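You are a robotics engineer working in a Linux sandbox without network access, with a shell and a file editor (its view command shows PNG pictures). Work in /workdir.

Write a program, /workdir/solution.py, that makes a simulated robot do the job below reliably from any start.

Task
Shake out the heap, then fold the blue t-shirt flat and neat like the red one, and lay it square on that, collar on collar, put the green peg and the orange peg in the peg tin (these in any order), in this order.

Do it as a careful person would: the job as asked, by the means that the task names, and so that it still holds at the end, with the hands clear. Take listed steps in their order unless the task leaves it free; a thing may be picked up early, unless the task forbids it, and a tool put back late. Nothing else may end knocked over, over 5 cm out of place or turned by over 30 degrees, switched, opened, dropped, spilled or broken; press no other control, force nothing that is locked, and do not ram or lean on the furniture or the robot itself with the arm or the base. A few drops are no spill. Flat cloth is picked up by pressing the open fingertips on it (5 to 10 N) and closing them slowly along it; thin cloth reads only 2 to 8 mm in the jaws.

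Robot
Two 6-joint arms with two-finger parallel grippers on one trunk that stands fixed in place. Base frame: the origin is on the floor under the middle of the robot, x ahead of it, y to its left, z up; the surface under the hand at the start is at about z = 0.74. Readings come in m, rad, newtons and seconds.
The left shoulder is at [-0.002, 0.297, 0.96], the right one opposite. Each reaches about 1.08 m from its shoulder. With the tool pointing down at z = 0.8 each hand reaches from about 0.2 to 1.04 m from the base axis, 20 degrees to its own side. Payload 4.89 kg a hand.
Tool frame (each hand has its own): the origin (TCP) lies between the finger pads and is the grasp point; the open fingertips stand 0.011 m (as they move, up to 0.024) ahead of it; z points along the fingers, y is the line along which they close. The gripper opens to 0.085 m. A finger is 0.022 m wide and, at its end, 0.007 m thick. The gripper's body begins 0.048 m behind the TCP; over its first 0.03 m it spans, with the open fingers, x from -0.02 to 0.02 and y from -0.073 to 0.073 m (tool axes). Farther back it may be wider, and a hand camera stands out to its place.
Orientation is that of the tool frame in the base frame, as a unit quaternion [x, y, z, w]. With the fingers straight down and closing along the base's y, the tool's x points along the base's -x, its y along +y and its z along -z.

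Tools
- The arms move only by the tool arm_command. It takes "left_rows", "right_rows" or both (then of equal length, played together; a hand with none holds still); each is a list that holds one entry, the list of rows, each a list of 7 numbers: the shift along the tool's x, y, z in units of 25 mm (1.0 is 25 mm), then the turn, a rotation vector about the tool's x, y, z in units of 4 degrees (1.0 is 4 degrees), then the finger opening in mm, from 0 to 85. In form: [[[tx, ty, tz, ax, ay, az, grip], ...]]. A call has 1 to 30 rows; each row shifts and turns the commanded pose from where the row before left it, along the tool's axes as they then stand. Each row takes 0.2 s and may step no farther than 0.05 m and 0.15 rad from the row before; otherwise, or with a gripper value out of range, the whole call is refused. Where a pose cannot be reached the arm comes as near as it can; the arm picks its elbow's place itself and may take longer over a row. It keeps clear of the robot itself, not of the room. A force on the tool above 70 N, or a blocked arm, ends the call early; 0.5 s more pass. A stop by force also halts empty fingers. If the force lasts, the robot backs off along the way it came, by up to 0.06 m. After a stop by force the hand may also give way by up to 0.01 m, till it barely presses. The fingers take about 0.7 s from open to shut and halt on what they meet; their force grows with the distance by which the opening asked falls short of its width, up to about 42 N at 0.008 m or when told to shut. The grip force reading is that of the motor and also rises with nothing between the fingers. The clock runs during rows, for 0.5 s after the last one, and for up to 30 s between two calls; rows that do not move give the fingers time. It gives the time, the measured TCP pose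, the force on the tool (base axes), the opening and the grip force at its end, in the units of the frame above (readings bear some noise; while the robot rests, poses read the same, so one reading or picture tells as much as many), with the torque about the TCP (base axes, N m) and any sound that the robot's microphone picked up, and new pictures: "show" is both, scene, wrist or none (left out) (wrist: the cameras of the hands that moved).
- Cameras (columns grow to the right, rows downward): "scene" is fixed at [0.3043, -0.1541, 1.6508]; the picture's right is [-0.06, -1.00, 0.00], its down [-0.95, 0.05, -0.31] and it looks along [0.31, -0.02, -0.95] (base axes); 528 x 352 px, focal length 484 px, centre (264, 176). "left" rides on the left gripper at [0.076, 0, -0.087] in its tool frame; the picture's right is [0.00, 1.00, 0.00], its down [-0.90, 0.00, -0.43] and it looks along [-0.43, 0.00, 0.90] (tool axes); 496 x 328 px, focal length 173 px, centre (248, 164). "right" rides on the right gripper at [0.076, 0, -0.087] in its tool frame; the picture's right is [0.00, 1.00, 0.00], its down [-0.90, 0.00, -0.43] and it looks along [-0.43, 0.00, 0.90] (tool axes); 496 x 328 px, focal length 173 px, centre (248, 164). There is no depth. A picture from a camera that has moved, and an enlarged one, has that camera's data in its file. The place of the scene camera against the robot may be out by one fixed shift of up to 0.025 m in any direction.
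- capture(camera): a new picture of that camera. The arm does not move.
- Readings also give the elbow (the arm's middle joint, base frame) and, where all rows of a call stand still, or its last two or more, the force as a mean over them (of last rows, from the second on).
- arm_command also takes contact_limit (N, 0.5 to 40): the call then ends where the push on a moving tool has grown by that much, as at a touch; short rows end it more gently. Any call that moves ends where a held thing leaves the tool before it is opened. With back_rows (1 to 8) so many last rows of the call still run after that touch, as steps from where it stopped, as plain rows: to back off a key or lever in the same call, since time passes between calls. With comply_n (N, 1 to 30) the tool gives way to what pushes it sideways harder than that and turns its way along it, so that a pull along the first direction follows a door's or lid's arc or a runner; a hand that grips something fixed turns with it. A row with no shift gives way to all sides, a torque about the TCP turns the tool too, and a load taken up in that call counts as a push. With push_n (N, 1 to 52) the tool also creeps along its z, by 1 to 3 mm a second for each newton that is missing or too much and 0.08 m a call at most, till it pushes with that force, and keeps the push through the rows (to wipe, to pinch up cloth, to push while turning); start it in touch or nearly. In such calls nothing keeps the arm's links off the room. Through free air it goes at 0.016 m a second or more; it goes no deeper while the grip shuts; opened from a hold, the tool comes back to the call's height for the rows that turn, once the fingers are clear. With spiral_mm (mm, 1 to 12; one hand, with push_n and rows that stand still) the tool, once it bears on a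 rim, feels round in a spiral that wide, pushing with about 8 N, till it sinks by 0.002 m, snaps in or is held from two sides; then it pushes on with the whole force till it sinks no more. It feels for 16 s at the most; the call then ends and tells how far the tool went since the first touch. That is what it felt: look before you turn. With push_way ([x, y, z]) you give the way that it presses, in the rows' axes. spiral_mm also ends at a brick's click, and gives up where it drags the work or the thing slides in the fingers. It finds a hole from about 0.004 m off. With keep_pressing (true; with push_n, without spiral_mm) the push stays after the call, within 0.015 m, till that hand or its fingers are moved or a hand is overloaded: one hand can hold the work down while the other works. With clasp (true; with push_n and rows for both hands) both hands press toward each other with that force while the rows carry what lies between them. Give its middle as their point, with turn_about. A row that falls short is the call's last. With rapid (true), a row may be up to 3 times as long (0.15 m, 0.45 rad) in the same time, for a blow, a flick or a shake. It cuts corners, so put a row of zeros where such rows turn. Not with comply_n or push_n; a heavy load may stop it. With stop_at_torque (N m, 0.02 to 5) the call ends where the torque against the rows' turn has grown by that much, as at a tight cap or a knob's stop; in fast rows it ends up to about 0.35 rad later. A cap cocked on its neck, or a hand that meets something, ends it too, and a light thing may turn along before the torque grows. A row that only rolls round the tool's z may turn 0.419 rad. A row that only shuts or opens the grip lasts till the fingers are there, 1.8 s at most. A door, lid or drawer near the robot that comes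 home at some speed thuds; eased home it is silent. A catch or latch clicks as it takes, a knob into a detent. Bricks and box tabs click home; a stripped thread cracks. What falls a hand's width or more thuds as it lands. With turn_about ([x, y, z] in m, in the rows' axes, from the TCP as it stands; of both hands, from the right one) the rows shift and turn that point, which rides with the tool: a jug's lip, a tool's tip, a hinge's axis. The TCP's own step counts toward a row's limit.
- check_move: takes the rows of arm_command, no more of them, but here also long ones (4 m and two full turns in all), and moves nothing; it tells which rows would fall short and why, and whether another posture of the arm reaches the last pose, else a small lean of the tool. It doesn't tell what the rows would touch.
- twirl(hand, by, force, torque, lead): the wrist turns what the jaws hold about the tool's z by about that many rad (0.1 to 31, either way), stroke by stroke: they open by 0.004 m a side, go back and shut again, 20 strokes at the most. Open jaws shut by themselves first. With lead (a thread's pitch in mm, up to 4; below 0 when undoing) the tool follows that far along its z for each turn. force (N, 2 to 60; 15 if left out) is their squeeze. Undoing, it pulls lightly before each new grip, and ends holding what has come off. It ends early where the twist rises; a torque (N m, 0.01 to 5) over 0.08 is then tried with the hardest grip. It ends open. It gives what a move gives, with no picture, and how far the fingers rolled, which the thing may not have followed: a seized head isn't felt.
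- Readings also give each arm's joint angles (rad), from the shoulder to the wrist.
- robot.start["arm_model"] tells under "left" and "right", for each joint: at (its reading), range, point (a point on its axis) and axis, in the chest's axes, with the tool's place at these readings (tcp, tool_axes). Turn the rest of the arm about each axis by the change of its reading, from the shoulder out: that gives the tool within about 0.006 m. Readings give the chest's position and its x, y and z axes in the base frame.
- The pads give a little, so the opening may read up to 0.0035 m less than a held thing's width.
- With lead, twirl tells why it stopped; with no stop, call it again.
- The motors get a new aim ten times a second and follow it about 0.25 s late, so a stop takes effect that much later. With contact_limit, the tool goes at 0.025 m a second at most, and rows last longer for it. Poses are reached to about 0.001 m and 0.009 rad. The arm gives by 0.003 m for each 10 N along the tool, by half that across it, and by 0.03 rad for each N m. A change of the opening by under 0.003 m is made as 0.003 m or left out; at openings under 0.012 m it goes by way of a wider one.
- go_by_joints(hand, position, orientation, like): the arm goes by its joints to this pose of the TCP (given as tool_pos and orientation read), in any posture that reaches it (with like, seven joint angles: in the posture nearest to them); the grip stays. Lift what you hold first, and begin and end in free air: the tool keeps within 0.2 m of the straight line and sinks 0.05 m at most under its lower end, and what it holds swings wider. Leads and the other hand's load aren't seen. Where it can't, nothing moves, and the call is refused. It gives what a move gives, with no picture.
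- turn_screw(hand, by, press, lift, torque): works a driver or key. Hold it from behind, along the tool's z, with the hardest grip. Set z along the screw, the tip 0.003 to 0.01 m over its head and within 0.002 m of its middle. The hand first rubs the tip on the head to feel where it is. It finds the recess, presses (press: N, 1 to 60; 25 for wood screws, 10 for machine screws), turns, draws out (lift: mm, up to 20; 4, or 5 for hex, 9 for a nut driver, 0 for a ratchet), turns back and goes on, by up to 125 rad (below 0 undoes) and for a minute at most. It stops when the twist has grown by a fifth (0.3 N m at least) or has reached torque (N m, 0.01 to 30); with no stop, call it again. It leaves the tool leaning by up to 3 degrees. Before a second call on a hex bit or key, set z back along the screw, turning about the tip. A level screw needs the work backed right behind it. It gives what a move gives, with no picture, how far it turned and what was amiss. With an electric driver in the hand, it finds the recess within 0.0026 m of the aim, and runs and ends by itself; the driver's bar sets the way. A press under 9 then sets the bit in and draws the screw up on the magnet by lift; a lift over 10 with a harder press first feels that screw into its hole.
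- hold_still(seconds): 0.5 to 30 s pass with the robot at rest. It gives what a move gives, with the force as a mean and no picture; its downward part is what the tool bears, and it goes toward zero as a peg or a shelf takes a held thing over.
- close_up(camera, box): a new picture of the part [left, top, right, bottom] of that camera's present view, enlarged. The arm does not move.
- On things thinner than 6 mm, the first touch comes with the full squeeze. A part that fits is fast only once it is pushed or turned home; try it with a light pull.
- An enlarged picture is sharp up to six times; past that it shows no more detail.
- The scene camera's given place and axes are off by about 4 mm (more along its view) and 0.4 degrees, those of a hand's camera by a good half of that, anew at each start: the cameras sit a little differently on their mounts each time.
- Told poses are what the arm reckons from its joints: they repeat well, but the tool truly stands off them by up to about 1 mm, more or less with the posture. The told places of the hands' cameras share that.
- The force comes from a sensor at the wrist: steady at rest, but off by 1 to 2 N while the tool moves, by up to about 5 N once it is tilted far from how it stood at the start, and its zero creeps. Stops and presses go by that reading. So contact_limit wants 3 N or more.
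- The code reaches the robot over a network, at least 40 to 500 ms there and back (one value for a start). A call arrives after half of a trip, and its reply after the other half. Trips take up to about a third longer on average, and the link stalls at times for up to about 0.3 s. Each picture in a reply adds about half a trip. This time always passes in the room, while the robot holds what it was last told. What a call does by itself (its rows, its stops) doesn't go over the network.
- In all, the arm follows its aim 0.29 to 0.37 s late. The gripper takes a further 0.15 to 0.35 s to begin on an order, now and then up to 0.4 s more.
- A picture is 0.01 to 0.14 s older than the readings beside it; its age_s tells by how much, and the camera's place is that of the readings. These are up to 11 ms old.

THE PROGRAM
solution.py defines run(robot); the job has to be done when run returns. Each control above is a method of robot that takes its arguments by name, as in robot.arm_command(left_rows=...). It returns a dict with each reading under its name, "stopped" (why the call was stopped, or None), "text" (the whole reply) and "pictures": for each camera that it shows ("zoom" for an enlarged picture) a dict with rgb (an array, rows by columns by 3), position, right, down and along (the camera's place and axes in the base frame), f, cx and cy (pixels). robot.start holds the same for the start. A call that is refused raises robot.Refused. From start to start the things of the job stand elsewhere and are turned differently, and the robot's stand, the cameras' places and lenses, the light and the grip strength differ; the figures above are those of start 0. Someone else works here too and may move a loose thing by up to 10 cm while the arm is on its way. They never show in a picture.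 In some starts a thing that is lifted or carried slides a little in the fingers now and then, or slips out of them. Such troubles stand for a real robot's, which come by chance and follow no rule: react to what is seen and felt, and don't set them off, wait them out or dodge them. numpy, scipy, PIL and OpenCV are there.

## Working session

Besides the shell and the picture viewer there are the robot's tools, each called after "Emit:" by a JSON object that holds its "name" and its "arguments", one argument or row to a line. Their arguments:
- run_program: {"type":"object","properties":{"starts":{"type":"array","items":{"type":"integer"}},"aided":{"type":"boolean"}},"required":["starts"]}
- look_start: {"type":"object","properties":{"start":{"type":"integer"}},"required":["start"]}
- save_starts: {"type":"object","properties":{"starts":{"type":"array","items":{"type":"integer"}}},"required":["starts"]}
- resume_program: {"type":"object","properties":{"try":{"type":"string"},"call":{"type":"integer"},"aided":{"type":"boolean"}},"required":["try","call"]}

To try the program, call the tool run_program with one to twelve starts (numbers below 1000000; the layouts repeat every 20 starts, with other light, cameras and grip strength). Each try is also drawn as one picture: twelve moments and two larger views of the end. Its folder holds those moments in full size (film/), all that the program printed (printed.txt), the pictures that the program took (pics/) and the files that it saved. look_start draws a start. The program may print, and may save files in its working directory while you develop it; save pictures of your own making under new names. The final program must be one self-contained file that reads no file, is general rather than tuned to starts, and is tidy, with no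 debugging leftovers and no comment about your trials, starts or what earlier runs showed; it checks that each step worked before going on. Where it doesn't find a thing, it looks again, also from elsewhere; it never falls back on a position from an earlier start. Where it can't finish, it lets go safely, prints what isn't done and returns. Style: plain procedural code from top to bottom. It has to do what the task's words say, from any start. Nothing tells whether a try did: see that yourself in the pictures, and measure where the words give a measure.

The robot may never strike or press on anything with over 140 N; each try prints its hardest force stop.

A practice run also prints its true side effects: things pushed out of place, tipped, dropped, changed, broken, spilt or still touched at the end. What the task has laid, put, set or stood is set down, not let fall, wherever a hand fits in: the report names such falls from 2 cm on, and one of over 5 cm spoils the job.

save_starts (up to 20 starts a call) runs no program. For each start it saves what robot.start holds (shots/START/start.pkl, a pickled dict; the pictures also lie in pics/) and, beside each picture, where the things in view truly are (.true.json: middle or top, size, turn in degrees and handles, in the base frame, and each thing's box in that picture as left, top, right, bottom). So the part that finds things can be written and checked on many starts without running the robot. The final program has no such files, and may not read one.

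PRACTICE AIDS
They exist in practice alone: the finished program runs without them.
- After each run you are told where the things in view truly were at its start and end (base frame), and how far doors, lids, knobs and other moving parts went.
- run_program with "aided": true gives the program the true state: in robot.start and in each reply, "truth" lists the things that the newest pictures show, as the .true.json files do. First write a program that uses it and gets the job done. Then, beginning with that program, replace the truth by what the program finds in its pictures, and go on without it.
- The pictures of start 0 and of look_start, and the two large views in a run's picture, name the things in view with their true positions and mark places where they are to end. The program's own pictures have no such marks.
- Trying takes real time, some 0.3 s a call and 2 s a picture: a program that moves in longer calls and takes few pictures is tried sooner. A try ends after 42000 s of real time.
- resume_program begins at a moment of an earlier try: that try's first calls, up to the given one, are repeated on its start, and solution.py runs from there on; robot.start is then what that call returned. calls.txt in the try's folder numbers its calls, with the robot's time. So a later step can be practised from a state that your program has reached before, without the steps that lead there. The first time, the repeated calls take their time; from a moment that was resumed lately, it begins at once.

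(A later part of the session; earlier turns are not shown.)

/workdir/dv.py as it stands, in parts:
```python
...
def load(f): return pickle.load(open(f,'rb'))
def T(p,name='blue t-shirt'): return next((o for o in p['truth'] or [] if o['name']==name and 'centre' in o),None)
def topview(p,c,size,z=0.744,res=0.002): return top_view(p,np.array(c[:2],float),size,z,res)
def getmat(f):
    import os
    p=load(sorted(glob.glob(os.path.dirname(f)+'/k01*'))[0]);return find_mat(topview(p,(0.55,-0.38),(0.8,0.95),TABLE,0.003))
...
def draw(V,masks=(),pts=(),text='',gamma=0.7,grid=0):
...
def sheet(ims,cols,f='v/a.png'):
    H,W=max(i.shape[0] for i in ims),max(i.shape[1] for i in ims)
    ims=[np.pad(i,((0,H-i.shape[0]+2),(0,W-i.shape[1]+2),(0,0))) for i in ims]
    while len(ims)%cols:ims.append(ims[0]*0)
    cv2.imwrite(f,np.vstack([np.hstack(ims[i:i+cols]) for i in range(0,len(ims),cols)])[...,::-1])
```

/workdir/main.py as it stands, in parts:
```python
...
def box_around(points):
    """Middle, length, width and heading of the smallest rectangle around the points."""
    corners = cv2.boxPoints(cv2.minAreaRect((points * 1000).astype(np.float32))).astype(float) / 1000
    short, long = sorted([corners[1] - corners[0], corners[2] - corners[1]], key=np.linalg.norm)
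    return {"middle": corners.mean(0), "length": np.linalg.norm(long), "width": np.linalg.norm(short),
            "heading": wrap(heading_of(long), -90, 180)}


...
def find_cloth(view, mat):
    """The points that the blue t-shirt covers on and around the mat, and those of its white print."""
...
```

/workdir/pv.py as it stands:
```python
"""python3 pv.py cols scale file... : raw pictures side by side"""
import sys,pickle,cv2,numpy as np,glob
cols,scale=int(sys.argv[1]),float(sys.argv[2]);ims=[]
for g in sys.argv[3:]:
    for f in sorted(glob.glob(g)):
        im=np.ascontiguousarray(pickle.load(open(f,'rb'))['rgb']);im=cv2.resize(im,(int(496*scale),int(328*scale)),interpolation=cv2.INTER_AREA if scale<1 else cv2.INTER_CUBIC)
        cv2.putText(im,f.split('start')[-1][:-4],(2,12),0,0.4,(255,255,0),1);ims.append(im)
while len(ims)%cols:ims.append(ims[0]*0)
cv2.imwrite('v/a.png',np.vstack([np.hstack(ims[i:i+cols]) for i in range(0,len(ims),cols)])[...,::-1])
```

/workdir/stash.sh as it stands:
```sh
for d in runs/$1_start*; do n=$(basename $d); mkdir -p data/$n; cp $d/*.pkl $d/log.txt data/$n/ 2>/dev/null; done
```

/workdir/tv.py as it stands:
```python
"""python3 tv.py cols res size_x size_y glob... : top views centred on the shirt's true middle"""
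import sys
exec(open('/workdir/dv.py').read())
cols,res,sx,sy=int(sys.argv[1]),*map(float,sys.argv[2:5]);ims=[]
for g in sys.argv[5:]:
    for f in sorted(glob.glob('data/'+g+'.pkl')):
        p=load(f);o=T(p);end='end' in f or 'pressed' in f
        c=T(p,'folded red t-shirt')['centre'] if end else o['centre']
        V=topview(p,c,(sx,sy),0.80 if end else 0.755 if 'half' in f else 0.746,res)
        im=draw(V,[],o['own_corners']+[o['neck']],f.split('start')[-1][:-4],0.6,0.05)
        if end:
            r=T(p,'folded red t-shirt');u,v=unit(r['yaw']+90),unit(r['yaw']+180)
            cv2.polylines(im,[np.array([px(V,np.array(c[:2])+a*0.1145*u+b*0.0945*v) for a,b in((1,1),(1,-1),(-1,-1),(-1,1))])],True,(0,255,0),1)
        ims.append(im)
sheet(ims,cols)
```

Emit:
{"name": "run_program", "arguments": {
  "starts": [281,286,289,290,293,295,296,283,291,297,288,299],
  "aided": true
}}

```text
start 281: the program ran to its end; ended at 563 s after 166 calls; force stops 1, the hardest at 70 N; side effects: none; picture: runs/011_start281/film.png
truly, at the start (base frame, m): blue t-shirt middle [0.483, -0.319, 0.773], its own corners (two of the hem, then the upper outer ends) [[0.411, -0.326, 0.741], [0.47, -0.313, 0.741], [0.536, -0.414, 0.741], [0.44, -0.238, 0.741]], the middle of its top edge [0.556, -0.323, 0.742], 19% lying open; green peg middle [0.579, -0.01, 0.748], turned -17.0 degrees; peg tin top [0.555, 0.135, 0.744], turned -90.0 degrees; orange peg middle [0.564, 0.035, 0.748], turned 3.0 degrees; peg tin middle [0.555, 0.135, 0.757], turned -90.0 degrees; blue rag middle [0.617, 0.342, 0.841], its own corners [[0.73, 0.253, 0.841], [0.708, 0.449, 0.841], [0.511, 0.428, 0.841], [0.533, 0.232, 0.841]], 100% lying open; folded red t-shirt middle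 [0.35, 0.057, 0.771], turned -91.0 degrees; folded cream t-shirt middle [0.36, 0.058, 0.75], turned -94.0 degrees; wicker basket middle [0.768, 0.052, 0.77], turned -105.0 degrees; coffee tray leaflet middle [0.849, -0.335, 0.873], turned -90.0 degrees; bean jug middle [0.804, 0.328, 0.896], turned -70.0 degrees; spice mill leaflet middle [0.37, 0.425, 0.84], turned -90.0 degrees
truly, at the end (base frame, m): blue t-shirt middle [0.498, -0.288, 0.744], its own corners (two of the hem, then the upper outer ends) [[0.729, -0.134, 0.747], [0.72, -0.448, 0.75], [0.388, -0.439, 0.741], [0.393, -0.055, 0.743]], the middle of its top edge [0.308, -0.289, 0.742], 94% lying open; green peg middle [0.579, -0.01, 0.748], turned -17.0 degrees; peg tin top [0.555, 0.135, 0.744], turned -90.0 degrees; orange peg middle [0.564, 0.035, 0.748], turned 3.0 degrees; blue rag middle [0.617, 0.342, 0.841], its own corners [[0.73, 0.253, 0.841], [0.708, 0.449, 0.841], [0.511, 0.428, 0.841], [0.533, 0.232, 0.841]], 100% lying open; peg tin middle [0.555, 0.135, 0.757], turned -90.0 degrees; folded red t-shirt middle [0.35, 0.057, 0.771], turned -91.0 degrees; folded cream t-shirt middle [0.36, 0.058, 0.75], turned -94.0 degrees; spice mill leaflet middle [0.37, 0.425, 0.84], turned -90.0 degrees; bean jug middle [0.804, 0.328, 0.896], turned -70.0 degrees; wicker basket middle [0.768, 0.052, 0.77], turned -105.0 degrees; coffee tray leaflet middle [0.849, -0.335, 0.873], turned -90.0 degrees
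While folding the t-shirt, TEST.
While spreading the t-shirt, a move was stopped: stopped in row 9 (right hand): the force on the tool passed its limit at 70 N (the readings are from after the stop); the commanded pose is now the measured one.
test over

start 286: the program ran to its end; ended at 484 s after 152 calls; force stops 0; side effects: none; picture: runs/011_start286/film.png
truly, at the start (base frame, m): blue t-shirt middle [0.533, -0.319, 0.773], its own corners (two of the hem, then the upper outer ends) [[0.461, -0.326, 0.741], [0.52, -0.313, 0.741], [0.586, -0.414, 0.741], [0.49, -0.238, 0.741]], the middle of its top edge [0.606, -0.323, 0.742], 19% lying open; green peg middle [0.64, -0.021, 0.748], turned -3.0 degrees; peg tin top [0.605, 0.135, 0.744], turned -90.0 degrees; orange peg middle [0.647, 0.046, 0.748], turned 6.0 degrees; peg tin middle [0.605, 0.135, 0.757], turned -90.0 degrees; blue rag middle [0.667, 0.342, 0.841], its own corners [[0.78, 0.253, 0.841], [0.758, 0.449, 0.841], [0.561, 0.428, 0.841], [0.583, 0.232, 0.841]], 100% lying open; folded red t-shirt middle [0.409, 0.037, 0.771], turned -82.0 degrees; coffee tray leaflet middle [0.899, -0.335, 0.873], turned -90.0 degrees; wicker basket middle [0.829, 0.067, 0.77], turned -90.0 degrees; folded cream t-shirt middle [0.42, 0.047, 0.75], turned -84.0 degrees; bean jug middle [0.854, 0.328, 0.896], turned -70.0 degrees; filter lid middle [0.57, -0.713, 0.855], turned -90.0 degrees; drip filter middle [0.57, -0.713, 0.823], turned -90.0 degrees; spice mill leaflet middle [0.42, 0.425, 0.84], turned -90.0 degrees
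truly, at the end (base frame, m): blue t-shirt middle [0.506, -0.302, 0.744], its own corners (two of the hem, then the upper outer ends) [[0.701, -0.162, 0.742], [0.718, -0.475, 0.745], [0.378, -0.495, 0.744], [0.41, -0.056, 0.745]], the middle of its top edge [0.315, -0.29, 0.742], 94% lying open; green peg middle [0.64, -0.021, 0.748], turned -3.0 degrees; peg tin top [0.605, 0.135, 0.744], turned -90.0 degrees; orange peg middle [0.647, 0.046, 0.748], turned 6.0 degrees; blue rag middle [0.667, 0.342, 0.841], its own corners [[0.78, 0.253, 0.841], [0.758, 0.449, 0.841], [0.561, 0.428, 0.841], [0.583, 0.232, 0.841]], 100% lying open; peg tin middle [0.605, 0.135, 0.757], turned -90.0 degrees; folded red t-shirt middle [0.409, 0.037, 0.771], turned -82.0 degrees; spice mill leaflet middle [0.42, 0.425, 0.84], turned -90.0 degrees; folded cream t-shirt middle [0.42, 0.047, 0.75], turned -84.0 degrees; bean jug middle [0.854, 0.328, 0.896], turned -70.0 degrees; wicker basket middle [0.829, 0.067, 0.77], turned -90.0 degrees; coffee tray leaflet middle [0.899, -0.335, 0.873], turned -90.0 degrees
While folding the t-shirt, the bundle came out untidy.
test over

start 289: the program ran to its end; ended at 188 s after 60 calls; force stops 0; side effects: none; picture: runs/011_start289/film.png
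truly, at the start (base frame, m): blue t-shirt middle [0.533, -0.419, 0.773], its own corners (two of the hem, then the upper outer ends) [[0.461, -0.426, 0.741], [0.521, -0.413, 0.741], [0.586, -0.514, 0.741], [0.49, -0.338, 0.741]], the middle of its top edge [0.606, -0.423, 0.742], 19% lying open; green peg middle [0.656, -0.098, 0.748], turned 6.0 degrees; peg tin top [0.605, 0.035, 0.744], turned -90.0 degrees; orange peg middle [0.617, -0.054, 0.748], turned -7.0 degrees; blue rag middle [0.667, 0.242, 0.841], its own corners [[0.78, 0.153, 0.841], [0.758, 0.349, 0.841], [0.561, 0.328, 0.841], [0.583, 0.132, 0.841]], 100% lying open; peg tin middle [0.605, 0.035, 0.757], turned -90.0 degrees; bean jug middle [0.854, 0.228, 0.896], turned -70.0 degrees; wicker basket middle [0.813, -0.036, 0.77], turned -90.0 degrees; folded red t-shirt middle [0.414, -0.053, 0.771], turned -85.0 degrees; folded cream t-shirt middle [0.426, -0.045, 0.75], turned -87.0 degrees; spice mill leaflet middle [0.42, 0.325, 0.84], turned -90.0 degrees; coffee tray leaflet middle [0.899, -0.435, 0.873], turned -90.0 degrees
truly, at the end (base frame, m): blue t-shirt middle [0.494, -0.404, 0.744], its own corners (two of the hem, then the upper outer ends) [[0.715, -0.238, 0.742], [0.722, -0.557, 0.747], [0.396, -0.636, 0.748], [0.395, -0.195, 0.741]], the middle of its top edge [0.299, -0.411, 0.742], 97% lying open; green peg middle [0.656, -0.098, 0.748], turned 6.0 degrees; peg tin top [0.605, 0.035, 0.744], turned -90.0 degrees; orange peg middle [0.617, -0.054, 0.748], turned -7.0 degrees; blue rag middle [0.667, 0.242, 0.841], its own corners [[0.78, 0.153, 0.841], [0.758, 0.349, 0.841], [0.561, 0.328, 0.841], [0.583, 0.132, 0.841]], 100% lying open; peg tin middle [0.605, 0.035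, 0.757], turned -90.0 degrees; folded red t-shirt middle [0.414, -0.053, 0.771], turned -85.0 degrees; folded cream t-shirt middle [0.426, -0.045, 0.75], turned -87.0 degrees; spice mill leaflet middle [0.42, 0.325, 0.84], turned -90.0 degrees; bean jug middle [0.854, 0.228, 0.896], turned -70.0 degrees; wicker basket middle [0.813, -0.036, 0.77], turned -90.0 degrees; coffee tray leaflet middle [0.899, -0.435, 0.873], turned -90.0 degrees
test over

start 290: the program ran to its end; ended at 285 s after 109 calls; force stops 0; side effects: none; picture: runs/011_start290/film.png
truly, at the start (base frame, m): blue t-shirt middle [0.483, -0.269, 0.773], its own corners (two of the hem, then the upper outer ends) [[0.411, -0.276, 0.741], [0.47, -0.263, 0.741], [0.536, -0.364, 0.741], [0.44, -0.188, 0.741]], the middle of its top edge [0.556, -0.273, 0.742], 19% lying open; green peg middle [0.545, 0.052, 0.748], turned -10.0 degrees; peg tin top [0.555, 0.185, 0.744], turned -90.0 degrees; orange peg middle [0.555, 0.097, 0.748], turned 8.0 degrees; blue rag middle [0.617, 0.392, 0.841], its own corners [[0.73, 0.303, 0.841], [0.708, 0.499, 0.841], [0.511, 0.478, 0.841], [0.533, 0.282, 0.841]], 100% lying open; bean jug middle [0.804, 0.378, 0.896], turned -70.0 degrees; peg tin middle [0.555, 0.185, 0.757], turned -90.0 degrees; coffee tray leaflet middle [0.849, -0.285, 0.873], turned -90.0 degrees; wicker basket middle [0.727, 0.118, 0.77], turned -86.0 degrees; filter lid middle [0.52, -0.663, 0.855], turned -90.0 degrees; folded red t-shirt middle [0.351, 0.117, 0.771], turned -87.0 degrees; spice mill leaflet middle [0.37, 0.475, 0.84], turned -90.0 degrees; folded cream t-shirt middle [0.361, 0.123, 0.75], turned -90.0 degrees; drip filter middle [0.52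, -0.663, 0.823], turned -90.0 degrees; enamel cup middle [0.511, -0.659, 0.775], turned 160.0 degrees; carton leaflet middle [1.056, -0.335, 0.873], turned 90.0 degrees
truly, at the end (base frame, m): blue t-shirt middle [0.34, 0.128, 0.793], its own corners (two of the hem, then the upper outer ends) [[0.423, 0.237, 0.757], [0.425, 0.112, 0.792], [0.366, 0.168, 0.787], [0.418, 0.127, 0.792]], the middle of its top edge [0.448, 0.127, 0.783], 28% lying open; green peg middle [0.571, 0.179, 0.752], turned 90.0 degrees; peg tin top [0.553, 0.185, 0.744], turned -89.0 degrees; orange peg middle [0.545, 0.181, 0.752], turned 91.0 degrees; blue rag middle [0.617, 0.392, 0.841], its own corners [[0.73, 0.303, 0.841], [0.708, 0.499, 0.841], [0.511, 0.478, 0.841], [0.533, 0.282, 0.841]], 100% lying open; wicker basket middle [0.727, 0.118, 0.77], turned -86.0 degrees; peg tin middle [0.553, 0.185, 0.757], turned -89.0 degrees; spice mill leaflet middle [0.37, 0.475, 0.84], turned -90.0 degrees; bean jug middle [0.804, 0.378, 0.896], turned -70.0 degrees; folded red t-shirt middle [0.351, 0.117, 0.771], turned -87.0 degrees; folded cream t-shirt middle [0.361, 0.123, 0.75], turned -90.0 degrees; dry crust middle [0.796, 0.685, 0.855], turned -57.0 degrees; crust dish middle [0.82, 0.7, 0.852], turned 90.0 degrees
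Done: folding and stacking the blue t-shirt.
Done: putting the green peg in the tin.
Done: putting the orange peg in the tin.

start 293: the program ran to its end; ended at 331 s after 112 calls; force stops 0; side effects: none; picture: runs/011_start293/film.png
truly, at the start (base frame, m): blue t-shirt middle [0.483, -0.419, 0.773], its own corners (two of the hem, then the upper outer ends) [[0.411, -0.426, 0.741], [0.471, -0.413, 0.741], [0.536, -0.514, 0.741], [0.44, -0.338, 0.741]], the middle of its top edge [0.556, -0.423, 0.742], 19% lying open; green peg middle [0.555, -0.133, 0.748], turned -38.0 degrees; peg tin top [0.57, 0.033, 0.744], turned -84.0 degrees; orange peg middle [0.554, -0.055, 0.748], turned 2.0 degrees; peg tin middle [0.57, 0.033, 0.757], turned -84.0 degrees; blue rag middle [0.617, 0.242, 0.841], its own corners [[0.73, 0.153, 0.841], [0.708, 0.349, 0.841], [0.511, 0.328, 0.841], [0.533, 0.132, 0.841]], 100% lying open; wicker basket middle [0.74, -0.026, 0.77], turned -92.0 degrees; folded red t-shirt middle [0.355, -0.054, 0.771], turned -92.0 degrees; folded cream t-shirt middle [0.365, -0.053, 0.75], turned -95.0 degrees; bean jug middle [0.804, 0.228, 0.896], turned -70.0 degrees; coffee tray leaflet middle [0.849, -0.435, 0.873], turned -90.0 degrees; filter lid middle [0.52, -0.813, 0.855], turned -90.0 degrees; drip filter middle [0.52, -0.813, 0.823], turned -90.0 degrees; spice mill leaflet middle [0.37, 0.325, 0.84], turned -90.0 degrees; enamel cup middle [0.511, -0.809, 0.775], turned 160.0 degrees
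truly, at the end (base frame, m): blue t-shirt middle [0.348, -0.057, 0.795], its own corners (two of the hem, then the upper outer ends) [[0.43, -0.034, 0.79], [0.4, -0.138, 0.801], [0.387, -0.033, 0.795], [0.392, -0.105, 0.799]], the middle of its top edge [0.456, -0.051, 0.783], 27% lying open; green peg middle [0.58, 0.032, 0.752], turned 99.0 degrees; peg tin top [0.568, 0.033, 0.744], turned -84.0 degrees; orange peg middle [0.562, 0.028, 0.752], turned 98.0 degrees; peg tin middle [0.568, 0.033, 0.757], turned -84.0 degrees; wicker basket middle [0.74, -0.026, 0.77], turned -92.0 degrees; blue rag middle [0.617, 0.242, 0.841], its own corners [[0.73, 0.153, 0.841], [0.708, 0.349, 0.841], [0.511, 0.328, 0.841], [0.533, 0.132, 0.841]], 100% lying open; spice mill leaflet middle [0.37, 0.325, 0.84], turned -90.0 degrees; bean jug middle [0.804, 0.228, 0.896], turned -70.0 degrees; folded red t-shirt middle [0.355, -0.054, 0.771], turned -92.0 degrees; crust dish middle [0.82, 0.55, 0.852], turned 90.0 degrees; folded cream t-shirt middle [0.365, -0.053, 0.75], turned -95.0 degrees; dry crust middle [0.84, 0.536, 0.855], turned 61.0 degrees
Done: folding and stacking the blue t-shirt.
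Done: putting the green peg in the tin.
While moving the orange peg, the fingers missed the peg.
Done: putting the orange peg in the tin.

start 295: the program ran to its end; ended at 364 s after 133 calls; force stops 0; side effects: none; picture: runs/011_start295/film.png
truly, at the start (base frame, m): blue t-shirt middle [0.483, -0.369, 0.773], its own corners (two of the hem, then the upper outer ends) [[0.411, -0.376, 0.741], [0.471, -0.363, 0.741], [0.536, -0.464, 0.741], [0.44, -0.288, 0.741]], the middle of its top edge [0.556, -0.373, 0.742], 19% lying open; green peg middle [0.565, -0.077, 0.748], turned -31.0 degrees; peg tin top [0.555, 0.085, 0.744], turned -90.0 degrees; orange peg middle [0.559, 0.004, 0.748], turned 9.0 degrees; blue rag middle [0.617, 0.292, 0.841], its own corners [[0.73, 0.203, 0.841], [0.708, 0.399, 0.841], [0.511, 0.378, 0.841], [0.533, 0.182, 0.841]], 100% lying open; peg tin middle [0.555, 0.085, 0.757], turned -90.0 degrees; coffee tray leaflet middle [0.849, -0.385, 0.873], turned -90.0 degrees; bean jug middle [0.804, 0.278, 0.896], turned -70.0 degrees; folded red t-shirt middle [0.359, -0.035, 0.771], turned -83.0 degrees; folded cream t-shirt middle [0.371, -0.025, 0.75], turned -85.0 degrees; wicker basket middle [0.769, 0.003, 0.77], turned -78.0 degrees; spice mill leaflet middle [0.37, 0.375, 0.84], turned -90.0 degrees; filter lid middle [0.52, -0.763, 0.855], turned -90.0 degrees
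truly, at the end (base frame, m): blue t-shirt middle [0.354, -0.029, 0.796], its own corners (two of the hem, then the upper outer ends) [[0.423, 0.036, 0.795], [0.436, -0.053, 0.798], [0.409, -0.046, 0.791], [0.417, -0.008, 0.793]], the middle of its top edge [0.451, 0.001, 0.791], 29% lying open; green peg middle [0.564, 0.084, 0.752], turned 89.0 degrees; peg tin top [0.558, 0.085, 0.744], turned -90.0 degrees; orange peg middle [0.543, 0.083, 0.752], turned 87.0 degrees; peg tin middle [0.558, 0.085, 0.757], turned -90.0 degrees; wicker basket middle [0.769, 0.003, 0.77], turned -78.0 degrees; blue rag middle [0.617, 0.292, 0.841], its own corners [[0.73, 0.203, 0.841], [0.708, 0.399, 0.841], [0.511, 0.378, 0.841], [0.533, 0.182, 0.841]], 100% lying open; spice mill leaflet middle [0.37, 0.375, 0.84], turned -90.0 degrees; bean jug middle [0.804, 0.278, 0.896], turned -70.0 degrees; folded red t-shirt middle [0.359, -0.035, 0.771], turned -83.0 degrees; folded cream t-shirt middle [0.371, -0.025, 0.75], turned -85.0 degrees; crust dish middle [0.82, 0.6, 0.852], turned 90.0 degrees
Done: folding and stacking the blue t-shirt.
Done: putting the green peg in the tin.
Done: putting the orange peg in the tin.

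start 296: the program ran to its end; ended at 355 s after 118 calls; force stops 0; side effects: none; picture: runs/011_start296/film.png
truly, at the start (base frame, m): blue t-shirt middle [0.483, -0.369, 0.773], its own corners (two of the hem, then the upper outer ends) [[0.411, -0.376, 0.741], [0.47, -0.364, 0.741], [0.536, -0.465, 0.741], [0.439, -0.288, 0.741]], the middle of its top edge [0.556, -0.373, 0.742], 19% lying open; green peg middle [0.56, -0.072, 0.748], turned 91.0 degrees; peg tin top [0.555, 0.085, 0.744], turned -90.0 degrees; orange peg middle [0.558, -0.002, 0.748], turned 8.0 degrees; blue rag middle [0.617, 0.292, 0.841], its own corners [[0.73, 0.203, 0.841], [0.708, 0.399, 0.841], [0.511, 0.378, 0.841], [0.533, 0.182, 0.841]], 100% lying open; peg tin middle [0.555, 0.085, 0.757], turned -90.0 degrees; bean jug middle [0.804, 0.278, 0.896], turned -70.0 degrees; wicker basket middle [0.724, 0.021, 0.77], turned -95.0 degrees; folded red t-shirt middle [0.356, -0.001, 0.771], turned -84.0 degrees; coffee tray leaflet middle [0.849, -0.385, 0.873], turned -90.0 degrees; folded cream t-shirt middle [0.368, 0.007, 0.75], turned -87.0 degrees; spice mill leaflet middle [0.37, 0.375, 0.84], turned -90.0 degrees; filter lid middle [0.52, -0.763, 0.855], turned -90.0 degrees
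truly, at the end (base frame, m): blue t-shirt middle [0.35, -0.001, 0.796], its own corners (two of the hem, then the upper outer ends) [[0.42, 0.049, 0.803], [0.441, -0.029, 0.794], [0.39, 0.026, 0.79], [0.394, -0.041, 0.799]], the middle of its top edge [0.445, 0.034, 0.784], 27% lying open; green peg middle [0.565, 0.08, 0.752], turned 89.0 degrees; peg tin top [0.558, 0.085, 0.744], turned -91.0 degrees; orange peg middle [0.545, 0.081, 0.752], turned 91.0 degrees; wicker basket middle [0.724, 0.021, 0.77], turned -95.0 degrees; peg tin middle [0.558, 0.085, 0.757], turned -91.0 degrees; blue rag middle [0.617, 0.292, 0.841], its own corners [[0.73, 0.203, 0.841], [0.708, 0.399, 0.841], [0.511, 0.378, 0.841], [0.533, 0.182, 0.841]], 100% lying open; spice mill leaflet middle [0.37, 0.375, 0.84], turned -90.0 degrees; bean jug middle [0.804, 0.278, 0.896], turned -70.0 degrees; folded red t-shirt middle [0.356, -0.001, 0.771], turned -84.0 degrees; folded cream t-shirt middle [0.368, 0.007, 0.75], turned -87.0 degrees; crust dish middle [0.82, 0.6, 0.852], turned 90.0 degrees
Done: folding and stacking the blue t-shirt.
While moving the green peg, the fingers missed the peg.
Done: putting the green peg in the tin.
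Done: putting the orange peg in the tin.

start 283: the program ran to its end; ended at 334 s after 116 calls; force stops 0; side effects: none; picture: runs/011_start283/film.png
truly, at the start (base frame, m): blue t-shirt middle [0.477, -0.331, 0.773], its own corners (two of the hem, then the upper outer ends) [[0.549, -0.324, 0.741], [0.49, -0.336, 0.741], [0.425, -0.235, 0.741], [0.521, -0.411, 0.741]], the middle of its top edge [0.404, -0.327, 0.742], 19% lying open; green peg middle [0.57, 0.002, 0.748], turned 0.0 degrees; peg tin top [0.555, 0.135, 0.744], turned -90.0 degrees; orange peg middle [0.555, 0.047, 0.748], turned 8.0 degrees; peg tin middle [0.555, 0.135, 0.757], turned -90.0 degrees; blue rag middle [0.617, 0.342, 0.841], its own corners [[0.73, 0.253, 0.841], [0.708, 0.449, 0.841], [0.511, 0.428, 0.841], [0.533, 0.232, 0.841]], 100% lying open; folded red t-shirt middle [0.363, 0.067, 0.771], turned -89.0 degrees; folded cream t-shirt middle [0.373, 0.07, 0.75], turned -92.0 degrees; coffee tray leaflet middle [0.849, -0.335, 0.873], turned -90.0 degrees; wicker basket middle [0.764, 0.033, 0.77], turned -95.0 degrees; bean jug middle [0.804, 0.328, 0.896], turned -70.0 degrees; filter lid middle [0.52, -0.713, 0.855], turned -90.0 degrees; drip filter middle [0.52, -0.713, 0.823], turned -90.0 degrees; spice mill leaflet middle [0.37, 0.425, 0.84], turned -90.0 degrees
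truly, at the end (base frame, m): blue t-shirt middle [0.349, 0.077, 0.794], its own corners (two of the hem, then the upper outer ends) [[0.448, 0.16, 0.784], [0.425, 0.044, 0.797], [0.398, 0.064, 0.797], [0.41, 0.067, 0.792]], the middle of its top edge [0.458, 0.095, 0.783], 29% lying open; green peg middle [0.566, 0.134, 0.752], turned 90.0 degrees; peg tin top [0.555, 0.136, 0.744], turned -91.0 degrees; orange peg middle [0.547, 0.135, 0.752], turned 88.0 degrees; peg tin middle [0.555, 0.136, 0.757], turned -91.0 degrees; blue rag middle [0.617, 0.342, 0.841], its own corners [[0.73, 0.253, 0.841], [0.708, 0.449, 0.841], [0.511, 0.428, 0.841], [0.533, 0.232, 0.841]], 100% lying open; wicker basket middle [0.764, 0.033, 0.77], turned -95.0 degrees; spice mill leaflet middle [0.37, 0.425, 0.84], turned -90.0 degrees; bean jug middle [0.804, 0.328, 0.896], turned -70.0 degrees; folded red t-shirt middle [0.363, 0.067, 0.771], turned -89.0 degrees; folded cream t-shirt middle [0.373, 0.07, 0.75], turned -92.0 degrees; crust dish middle [0.82, 0.65, 0.852], turned 90.0 degrees
Done: folding and stacking the blue t-shirt.
Done: putting the green peg in the tin.
Done: putting the orange peg in the tin.

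start 291: the program ran to its end; ended at 710 s after 214 calls; force stops 0; side effects: none; picture: runs/011_start291/film.png
truly, at the start (base frame, m): blue t-shirt middle [0.477, -0.331, 0.773], its own corners (two of the hem, then the upper outer ends) [[0.549, -0.324, 0.741], [0.49, -0.336, 0.741], [0.425, -0.235, 0.741], [0.521, -0.411, 0.741]], the middle of its top edge [0.404, -0.327, 0.742], 19% lying open; green peg middle [0.562, -0.013, 0.748], turned -17.0 degrees; peg tin top [0.555, 0.135, 0.744], turned -90.0 degrees; orange peg middle [0.566, 0.045, 0.748], turned 21.0 degrees; peg tin middle [0.555, 0.135, 0.757], turned -90.0 degrees; blue rag middle [0.617, 0.342, 0.841], its own corners [[0.73, 0.253, 0.841], [0.708, 0.449, 0.841], [0.511, 0.428, 0.841], [0.533, 0.232, 0.841]], 100% lying open; coffee tray leaflet middle [0.849, -0.335, 0.873], turned -90.0 degrees; folded red t-shirt middle [0.357, 0.083, 0.771], turned -87.0 degrees; folded cream t-shirt middle [0.369, 0.088, 0.75], turned -89.0 degrees; bean jug middle [0.804, 0.328, 0.896], turned -70.0 degrees; wicker basket middle [0.756, 0.04, 0.77], turned -97.0 degrees; spice mill leaflet middle [0.37, 0.425, 0.84], turned -90.0 degrees; filter lid middle [0.52, -0.713, 0.855], turned -90.0 degrees
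truly, at the end (base frame, m): blue t-shirt middle [0.442, -0.303, 0.747], its own corners (two of the hem, then the upper outer ends) [[0.668, -0.156, 0.753], [0.646, -0.464, 0.742], [0.314, -0.525, 0.741], [0.314, -0.144, 0.776]], the middle of its top edge [0.374, -0.301, 0.742], 79% lying open; green peg middle [0.565, 0.135, 0.752], turned 90.0 degrees; peg tin top [0.559, 0.136, 0.744], turned -91.0 degrees; orange peg middle [0.548, 0.135, 0.752], turned 88.0 degrees; peg tin middle [0.559, 0.136, 0.757], turned -91.0 degrees; wicker basket middle [0.756, 0.04, 0.77], turned -97.0 degrees; blue rag middle [0.617, 0.342, 0.841], its own corners [[0.73, 0.253, 0.841], [0.708, 0.449, 0.841], [0.511, 0.428, 0.841], [0.533, 0.232, 0.841]], 100% lying open; spice mill leaflet middle [0.37, 0.425, 0.84], turned -90.0 degrees; bean jug middle [0.804, 0.328, 0.896], turned -70.0 degrees; folded red t-shirt middle [0.357, 0.083, 0.771], turned -87.0 degrees; folded cream t-shirt middle [0.369, 0.088, 0.75], turned -89.0 degrees; crust dish middle [0.82, 0.65, 0.852], turned 90.0 degrees
While folding the t-shirt, a move was stopped: stopped in row 3 (left hand): the held thing left the tool; the commanded pose is now the measured one.
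While spreading the t-shirt, a move was stopped: stopped in row 11 (left hand): the held thing left the tool; the commanded pose is now the measured one.
Not done: folding and stacking the blue t-shirt, since the t-shirt would not lie flat.
Done: putting the green peg in the tin.
Done: putting the orange peg in the tin.

start 297: the program ran to its end; ended at 332 s after 114 calls; force stops 0; side effects: none; picture: runs/011_start297/film.png
truly, at the start (base frame, m): blue t-shirt middle [0.577, -0.481, 0.773], its own corners (two of the hem, then the upper outer ends) [[0.649, -0.474, 0.741], [0.59, -0.486, 0.741], [0.525, -0.385, 0.741], [0.621, -0.561, 0.741]], the middle of its top edge [0.504, -0.477, 0.742], 19% lying open; green peg middle [0.663, -0.177, 0.748], turned -12.0 degrees; peg tin top [0.655, -0.015, 0.744], turned -90.0 degrees; orange peg middle [0.686, -0.116, 0.748], turned 17.0 degrees; blue rag middle [0.717, 0.192, 0.841], its own corners [[0.83, 0.103, 0.841], [0.808, 0.299, 0.841], [0.611, 0.278, 0.841], [0.633, 0.082, 0.841]], 100% lying open; peg tin middle [0.655, -0.015, 0.757], turned -90.0 degrees; folded red t-shirt middle [0.462, -0.071, 0.771], turned -95.0 degrees; folded cream t-shirt middle [0.472, -0.073, 0.75], turned -98.0 degrees; bean jug middle [0.904, 0.178, 0.896], turned -70.0 degrees; spice mill leaflet middle [0.47, 0.275, 0.84], turned -90.0 degrees; wicker basket middle [0.851, -0.086, 0.77], turned -90.0 degrees; filter lid middle [0.62, -0.863, 0.855], turned -90.0 degrees; drip filter middle [0.62, -0.863, 0.823], turned -90.0 degrees
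truly, at the end (base frame, m): blue t-shirt middle [0.451, -0.068, 0.794], its own corners (two of the hem, then the upper outer ends) [[0.529, -0.02, 0.794], [0.521, -0.113, 0.794], [0.462, -0.088, 0.786], [0.487, -0.065, 0.797]], the middle of its top edge [0.568, -0.089, 0.783], 29% lying open; green peg middle [0.656, -0.006, 0.752], turned 90.0 degrees; peg tin top [0.652, -0.015, 0.744], turned -90.0 degrees; orange peg middle [0.633, -0.008, 0.752], turned 91.0 degrees; peg tin middle [0.652, -0.015, 0.757], turned -90.0 degrees; wicker basket middle [0.851, -0.086, 0.77], turned -90.0 degrees; blue rag middle [0.717, 0.192, 0.841], its own corners [[0.83, 0.103, 0.841], [0.808, 0.299, 0.841], [0.611, 0.278, 0.841], [0.633, 0.082, 0.841]], 100% lying open; dry crust middle [0.896, 0.485, 0.855], turned -57.0 degrees; spice mill leaflet middle [0.47, 0.275, 0.84], turned -90.0 degrees; folded red t-shirt middle [0.462, -0.071, 0.771], turned -95.0 degrees; bean jug middle [0.904, 0.178, 0.896], turned -70.0 degrees; folded cream t-shirt middle [0.472, -0.073, 0.75], turned -98.0 degrees; crust dish middle [0.92, 0.5, 0.852], turned 90.0 degrees; dry crust middle [0.94, 0.487, 0.855], turned 61.0 degrees
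Done: folding and stacking the blue t-shirt.
Done: putting the green peg in the tin.
Done: putting the orange peg in the tin.

start 288: the program ran to its end; ended at 312 s after 112 calls; force stops 0; side effects: none; picture: runs/011_start288/film.png
truly, at the start (base frame, m): blue t-shirt middle [0.527, -0.431, 0.773], its own corners (two of the hem, then the upper outer ends) [[0.599, -0.424, 0.741], [0.54, -0.436, 0.741], [0.475, -0.335, 0.741], [0.571, -0.511, 0.741]], the middle of its top edge [0.454, -0.427, 0.742], 19% lying open; green peg middle [0.611, -0.108, 0.748], turned 5.0 degrees; peg tin top [0.605, 0.035, 0.744], turned -90.0 degrees; orange peg middle [0.61, -0.048, 0.748], turned 10.0 degrees; blue rag middle [0.667, 0.242, 0.841], its own corners [[0.78, 0.153, 0.841], [0.758, 0.349, 0.841], [0.561, 0.328, 0.841], [0.583, 0.132, 0.841]], 100% lying open; peg tin middle [0.605, 0.035, 0.757], turned -90.0 degrees; folded red t-shirt middle [0.42, -0.02, 0.771], turned -89.0 degrees; spice mill leaflet middle [0.42, 0.325, 0.84], turned -90.0 degrees; folded cream t-shirt middle [0.43, -0.015, 0.75], turned -91.0 degrees; bean jug middle [0.854, 0.228, 0.896], turned -70.0 degrees; wicker basket middle [0.802, -0.055, 0.77], turned -76.0 degrees
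truly, at the end (base frame, m): blue t-shirt middle [0.408, -0.023, 0.797], its own corners (two of the hem, then the upper outer ends) [[0.493, 0.053, 0.792], [0.486, -0.051, 0.802], [0.405, -0.008, 0.789], [0.442, -0.044, 0.801]], the middle of its top edge [0.512, -0.026, 0.784], 27% lying open; green peg middle [0.62, 0.031, 0.752], turned 91.0 degrees; peg tin top [0.602, 0.035, 0.744], turned -90.0 degrees; orange peg middle [0.595, 0.032, 0.752], turned 91.0 degrees; peg tin middle [0.602, 0.035, 0.757], turned -90.0 degrees; wicker basket middle [0.802, -0.055, 0.77], turned -76.0 degrees; blue rag middle [0.667, 0.242, 0.841], its own corners [[0.78, 0.153, 0.841], [0.758, 0.349, 0.841], [0.561, 0.328, 0.841], [0.583, 0.132, 0.841]], 100% lying open; spice mill leaflet middle [0.42, 0.325, 0.84], turned -90.0 degrees; folded red t-shirt middle [0.42, -0.02, 0.771], turned -89.0 degrees; bean jug middle [0.854, 0.228, 0.896], turned -70.0 degrees; folded cream t-shirt middle [0.43, -0.015, 0.75], turned -91.0 degrees; crust dish middle [0.87, 0.55, 0.852], turned 90.0 degrees
Done: folding and stacking the blue t-shirt.
Done: putting the green peg in the tin.
Done: putting the orange peg in the tin.

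start 299: the program ran to its end; ended at 357 s after 126 calls; force stops 0; side effects: none; picture: runs/011_start299/film.png
truly, at the start (base frame, m): blue t-shirt middle [0.527, -0.431, 0.773], its own corners (two of the hem, then the upper outer ends) [[0.599, -0.424, 0.741], [0.54, -0.436, 0.741], [0.474, -0.335, 0.741], [0.571, -0.512, 0.741]], the middle of its top edge [0.454, -0.427, 0.742], 19% lying open; green peg middle [0.601, -0.125, 0.748], turned -21.0 degrees; peg tin top [0.605, 0.035, 0.744], turned -90.0 degrees; orange peg middle [0.59, -0.063, 0.748], turned 21.0 degrees; peg tin middle [0.605, 0.035, 0.757], turned -90.0 degrees; folded red t-shirt middle [0.398, -0.041, 0.771], turned -89.0 degrees; blue rag middle [0.667, 0.242, 0.841], its own corners [[0.78, 0.153, 0.841], [0.758, 0.349, 0.841], [0.561, 0.328, 0.841], [0.583, 0.132, 0.841]], 100% lying open; folded cream t-shirt middle [0.408, -0.037, 0.75], turned -91.0 degrees; coffee tray leaflet middle [0.899, -0.435, 0.873], turned -90.0 degrees; wicker basket middle [0.809, -0.043, 0.77], turned -96.0 degrees; bean jug middle [0.854, 0.228, 0.896], turned -70.0 degrees; filter lid middle [0.57, -0.813, 0.855], turned -90.0 degrees; spice mill leaflet middle [0.42, 0.325, 0.84], turned -90.0 degrees; drip filter middle [0.57, -0.813, 0.823], turned -90.0 degrees
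truly, at the end (base frame, m): blue t-shirt middle [0.386, -0.038, 0.796], its own corners (two of the hem, then the upper outer ends) [[0.472, 0.012, 0.787], [0.448, -0.081, 0.797], [0.424, -0.012, 0.802], [0.444, -0.069, 0.799]], the middle of its top edge [0.494, -0.028, 0.783], 27% lying open; green peg middle [0.614, 0.039, 0.752], turned 87.0 degrees; peg tin top [0.607, 0.035, 0.744], turned -91.0 degrees; orange peg middle [0.59, 0.036, 0.752], turned 88.0 degrees; peg tin middle [0.607, 0.035, 0.757], turned -91.0 degrees; wicker basket middle [0.809, -0.043, 0.77], turned -96.0 degrees; blue rag middle [0.667, 0.242, 0.841], its own corners [[0.78, 0.153, 0.841], [0.758, 0.349, 0.841], [0.561, 0.328, 0.841], [0.583, 0.132, 0.841]], 100% lying open; spice mill leaflet middle [0.42, 0.325, 0.84], turned -90.0 degrees; bean jug middle [0.854, 0.228, 0.896], turned -70.0 degrees; crust dish middle [0.87, 0.55, 0.852], turned 90.0 degrees; folded red t-shirt middle [0.398, -0.041, 0.771], turned -89.0 degrees; folded cream t-shirt middle [0.408, -0.037, 0.75], turned -91.0 degrees; dry crust middle [0.89, 0.536, 0.855], turned 61.0 degrees
Done: folding and stacking the blue t-shirt.
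Done: putting the green peg in the tin.
While moving the orange peg, the fingers missed the peg.
Done: putting the orange peg in the tin.
```

```bash
cd /workdir; sh stash.sh 011; for d in data/011*; do echo "$d $(head -1 $d/log.txt | cut -c1-170)"; ls $d | tr '\n' ' ' | sed 's/\.pkl//g; s/k[0-9]*_//g'; echo; done; python3 tv.py 4 0.0012 0.33 0.33 '011*/k*_end'
```

```text
data/011_start281 -1 {'relay': 1, 'hem': 0.125, 'shoulder': 0.16, 'hangs': 1, 'brush': 0, 'sl': 0.005, 'width': 0.004, 'over': 0.02, 'rise': 0.115, 'test': 'strip'}
mat look look scene lay1 hem top sleeve corner sleeve corner letgo unfolded scene lay1 hem hem hem letgo scene lay1 scene lay1 scene lay1 hem hem top log.txt 
data/011_start283 1 {'relay': 0, 'hem': 0.125, 'shoulder': 0.16, 'hangs': 1, 'brush': 0, 'sl': 0.005, 'width': 0.004, 'over': 0.02, 'rise': 0.115, 'test': ''}
mat look look scene lay1 hem hem top sleeve corner sleeve corner half look look oend end look look peg look look look peg look log.txt 
data/011_start286 -1 {'relay': 1, 'hem': 0.125, 'shoulder': 0.16, 'hangs': 1, 'brush': 0.035, 'sl': 0.005, 'width': 0.004, 'over': 0.02, 'rise': 0.115, 'test': 'bundle'}
mat look look scene lay1 hem top sleeve sleeve corner half letgo unfolded scene lay1 scene lay1 scene lay1 scene lay1 scene lay1 scene lay1 hem top log.txt 
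data/011_start288 1 {'relay': 1, 'hem': 0.125, 'shoulder': 0.16, 'hangs': 2, 'brush': 0.035, 'sl': 0.005, 'width': 0.004, 'over': 0.02, 'rise': 0.115, 'test': ''}
mat look look scene lay1 hem hem top sleeve sleeve corner half look look oend end look look peg look look look peg look log.txt 
data/011_start289 -1 {'relay': 1, 'hem': 0.125, 'shoulder': 0.16, 'hangs': 2, 'brush': 0.035, 'sl': 0.005, 'width': 0.004, 'over': 0.02, 'rise': 0.115, 'test': 'chaos'}
mat look look scene lay1 hem scene lay1 scene lay1 hem top log.txt 
data/011_start290 -1 {'relay': 1, 'hem': 0.125, 'shoulder': 0.16, 'hangs': 2, 'brush': 0.035, 'sl': 0.005, 'width': 0.004, 'over': 0.02, 'rise': 0.115, 'test': ''}
mat look look scene lay1 hem top sleeve corner sleeve corner half look look oend end look look peg look look look peg look log.txt 
data/011_start291 1 {'relay': 1, 'hem': 0.125, 'shoulder': 0.17, 'hangs': 2, 'brush': 0.035, 'sl': 0.005, 'width': 0.004, 'over': 0.02, 'rise': 0.135, 'test': ''}
mat look look scene lay1 hem hem top sleeve corner sleeve corner letgo unfolded letgo scene lay1 scene lay1 scene lay1 scene lay1 hem hem hem top top top letgo look peg look look look peg look log.txt 
data/011_start293 -1 {'relay': 1, 'hem': 0.125, 'shoulder': 0.16, 'hangs': 2, 'brush': 0, 'sl': 0.005, 'width': 0.004, 'over': 0.02, 'rise': 0.115, 'test': ''}
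mat look look scene lay1 hem top sleeve sleeve corner half look look oend end look look peg look look look letgo look peg look log.txt 
data/011_start295 -1 {'relay': 1, 'hem': 0.125, 'shoulder': 0.16, 'hangs': 1, 'brush': 0.035, 'sl': 0.005, 'width': 0.004, 'over': 0.02, 'rise': 0.115, 'test': 'restack'}
mat look look scene lay1 hem top sleeve corner sleeve corner half look look oend end end look oend end look look peg look look look peg look log.txt 
data/011_start296 -1 {'relay': 1, 'hem': 0.125, 'shoulder': 0.17, 'hangs': 2, 'brush': 0.035, 'sl': 0.005, 'width': 0.004, 'over': 0.02, 'rise': 0.115, 'test': ''}
mat look look scene lay1 hem top sleeve corner sleeve corner half look look oend end look look letgo look peg look look look peg look log.txt 
data/011_start297 1 {'relay': 1, 'hem': 0.125, 'shoulder': 0.17, 'hangs': 2, 'brush': 0, 'sl': 0.005, 'width': 0.004, 'over': 0.02, 'rise': 0.115, 'test': ''}
mat look look scene lay1 hem hem top sleeve sleeve corner half look look oend end look look peg look look look peg look log.txt 
data/011_start299 1 {'relay': 0, 'hem': 0.125, 'shoulder': 0.16, 'hangs': 2, 'brush': 0.035, 'sl': 0.005, 'width': 0.004, 'over': 0.02, 'rise': 0.115, 'test': ''}
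mat look look scene lay1 hem hem top top sleeve sleeve corner half look look oend end look look peg look look look letgo look peg look log.txt 
```

View /workdir/v/a.png

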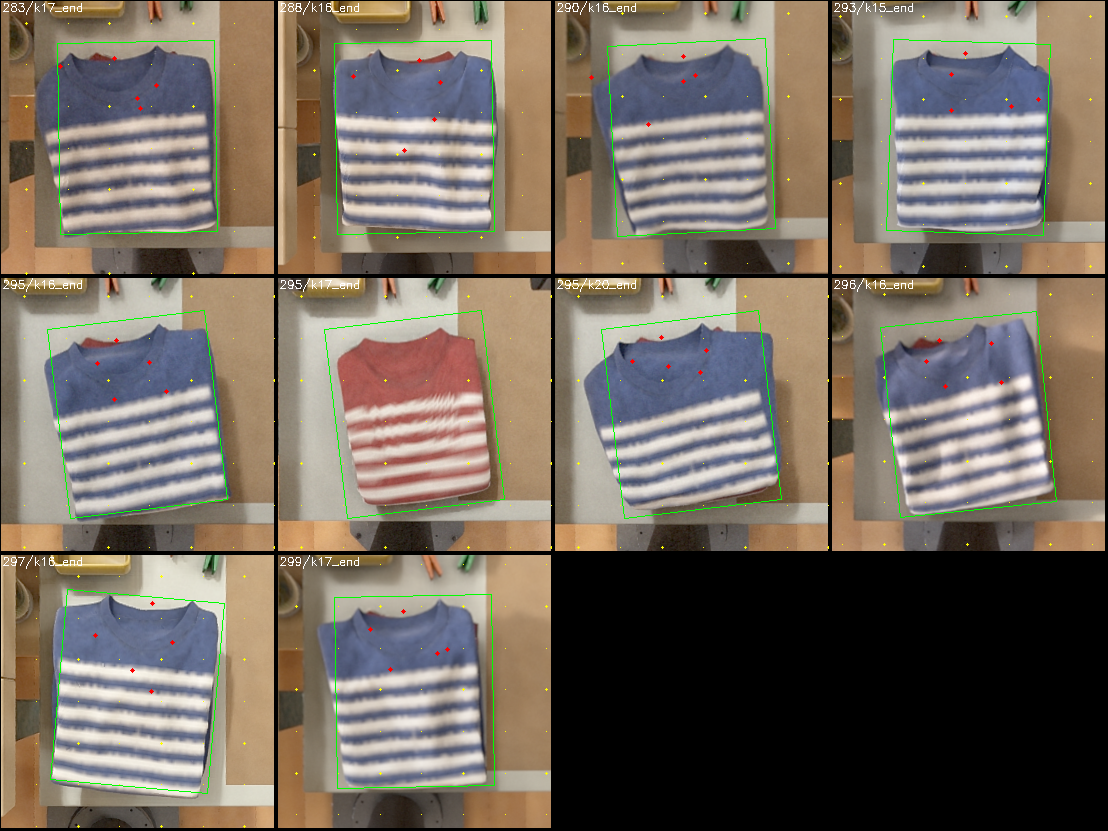

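```bash
cd /workdir; cat > row.py <<'E'
"""python3 row.py res sx sy round tags starts... : one row per start with the given tags"""
import sys
exec(open('/workdir/dv.py').read())
res,sx,sy=map(float,sys.argv[1:4]);rows=[]
for s in sys.argv[6:]:
    ims=[]
    for f in sorted(glob.glob(f'data/{sys.argv[4]}_start{s}/k*.pkl')):
        if f.split('_')[-1][:-4] not in sys.argv[5].split(','):continue
        p=load(f);o=T(p);c=o['centre'] if o else None
        if o is None:
            M=getmat(f);c=box_around(find_cloth(topview(p,M['middle'],(0.54,0.62)),M)[0])['middle']
        V=topview(p,c,(sx,sy),0.755 if 'half' in f else 0.746,res)
        ims.append(draw(V,[],o['own_corners']+[o['neck']] if o else [],f.split('start')[-1][:-4],0.6,0.05))
    rows.append(ims)
n=max(map(len,rows));sheet([i for r in rows for i in r+[r[0]*0]*(n-len(r))],n)
E
python3 row.py 0.0022 0.5 0.5 011 top,sleeve,corner,half 283 288 290 296
```

```text
(no output)
```

View /workdir/v/a.png

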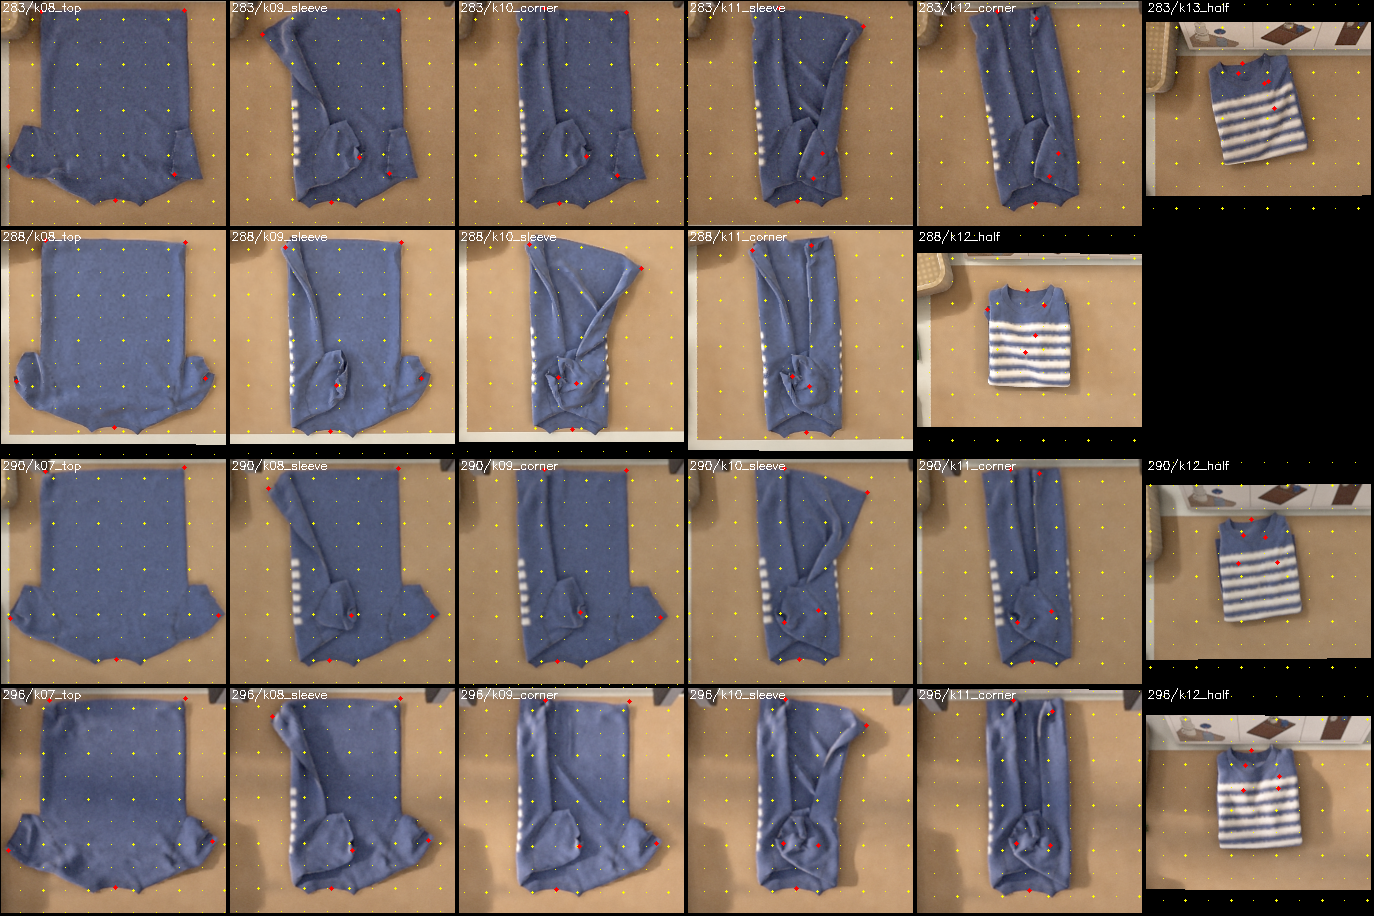

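```bash
cd /workdir; python3 row.py 0.0022 0.5 0.5 011 top,sleeve,corner,half 293 295 297 299; cp v/a.png v/b.png; python3 pv.py 3 0.9 'data/011*/k*oend.pkl'; ls runs | tr '\n' ' '; grep -l "collar" runs/00[6-9]*/solution.py | head -3
```

```text
002_start0 003_start1 003_start10 003_start11 003_start3 006_start10 006_start110 006_start130 006_start150 006_start170 006_start190 006_start210 006_start23 006_start30 006_start50 006_start70 006_start90 007_start0 008_start220 008_start226 008_start229 008_start233 008_start235 008_start237 009_start240 009_start245 009_start246 009_start247 009_start249 009_start252 009_start253 009_start255 009_start256 009_start257 009_start258 009_start259 010_start261 010_start262 010_start263 010_start264 010_start267 010_start270 010_start271 010_start273 010_start274 010_start275 010_start276 010_start277 011_start281 011_start283 011_start286 011_start288 011_start289 011_start290 011_start291 011_start293 011_start295 011_start296 011_start297 011_start299 
```

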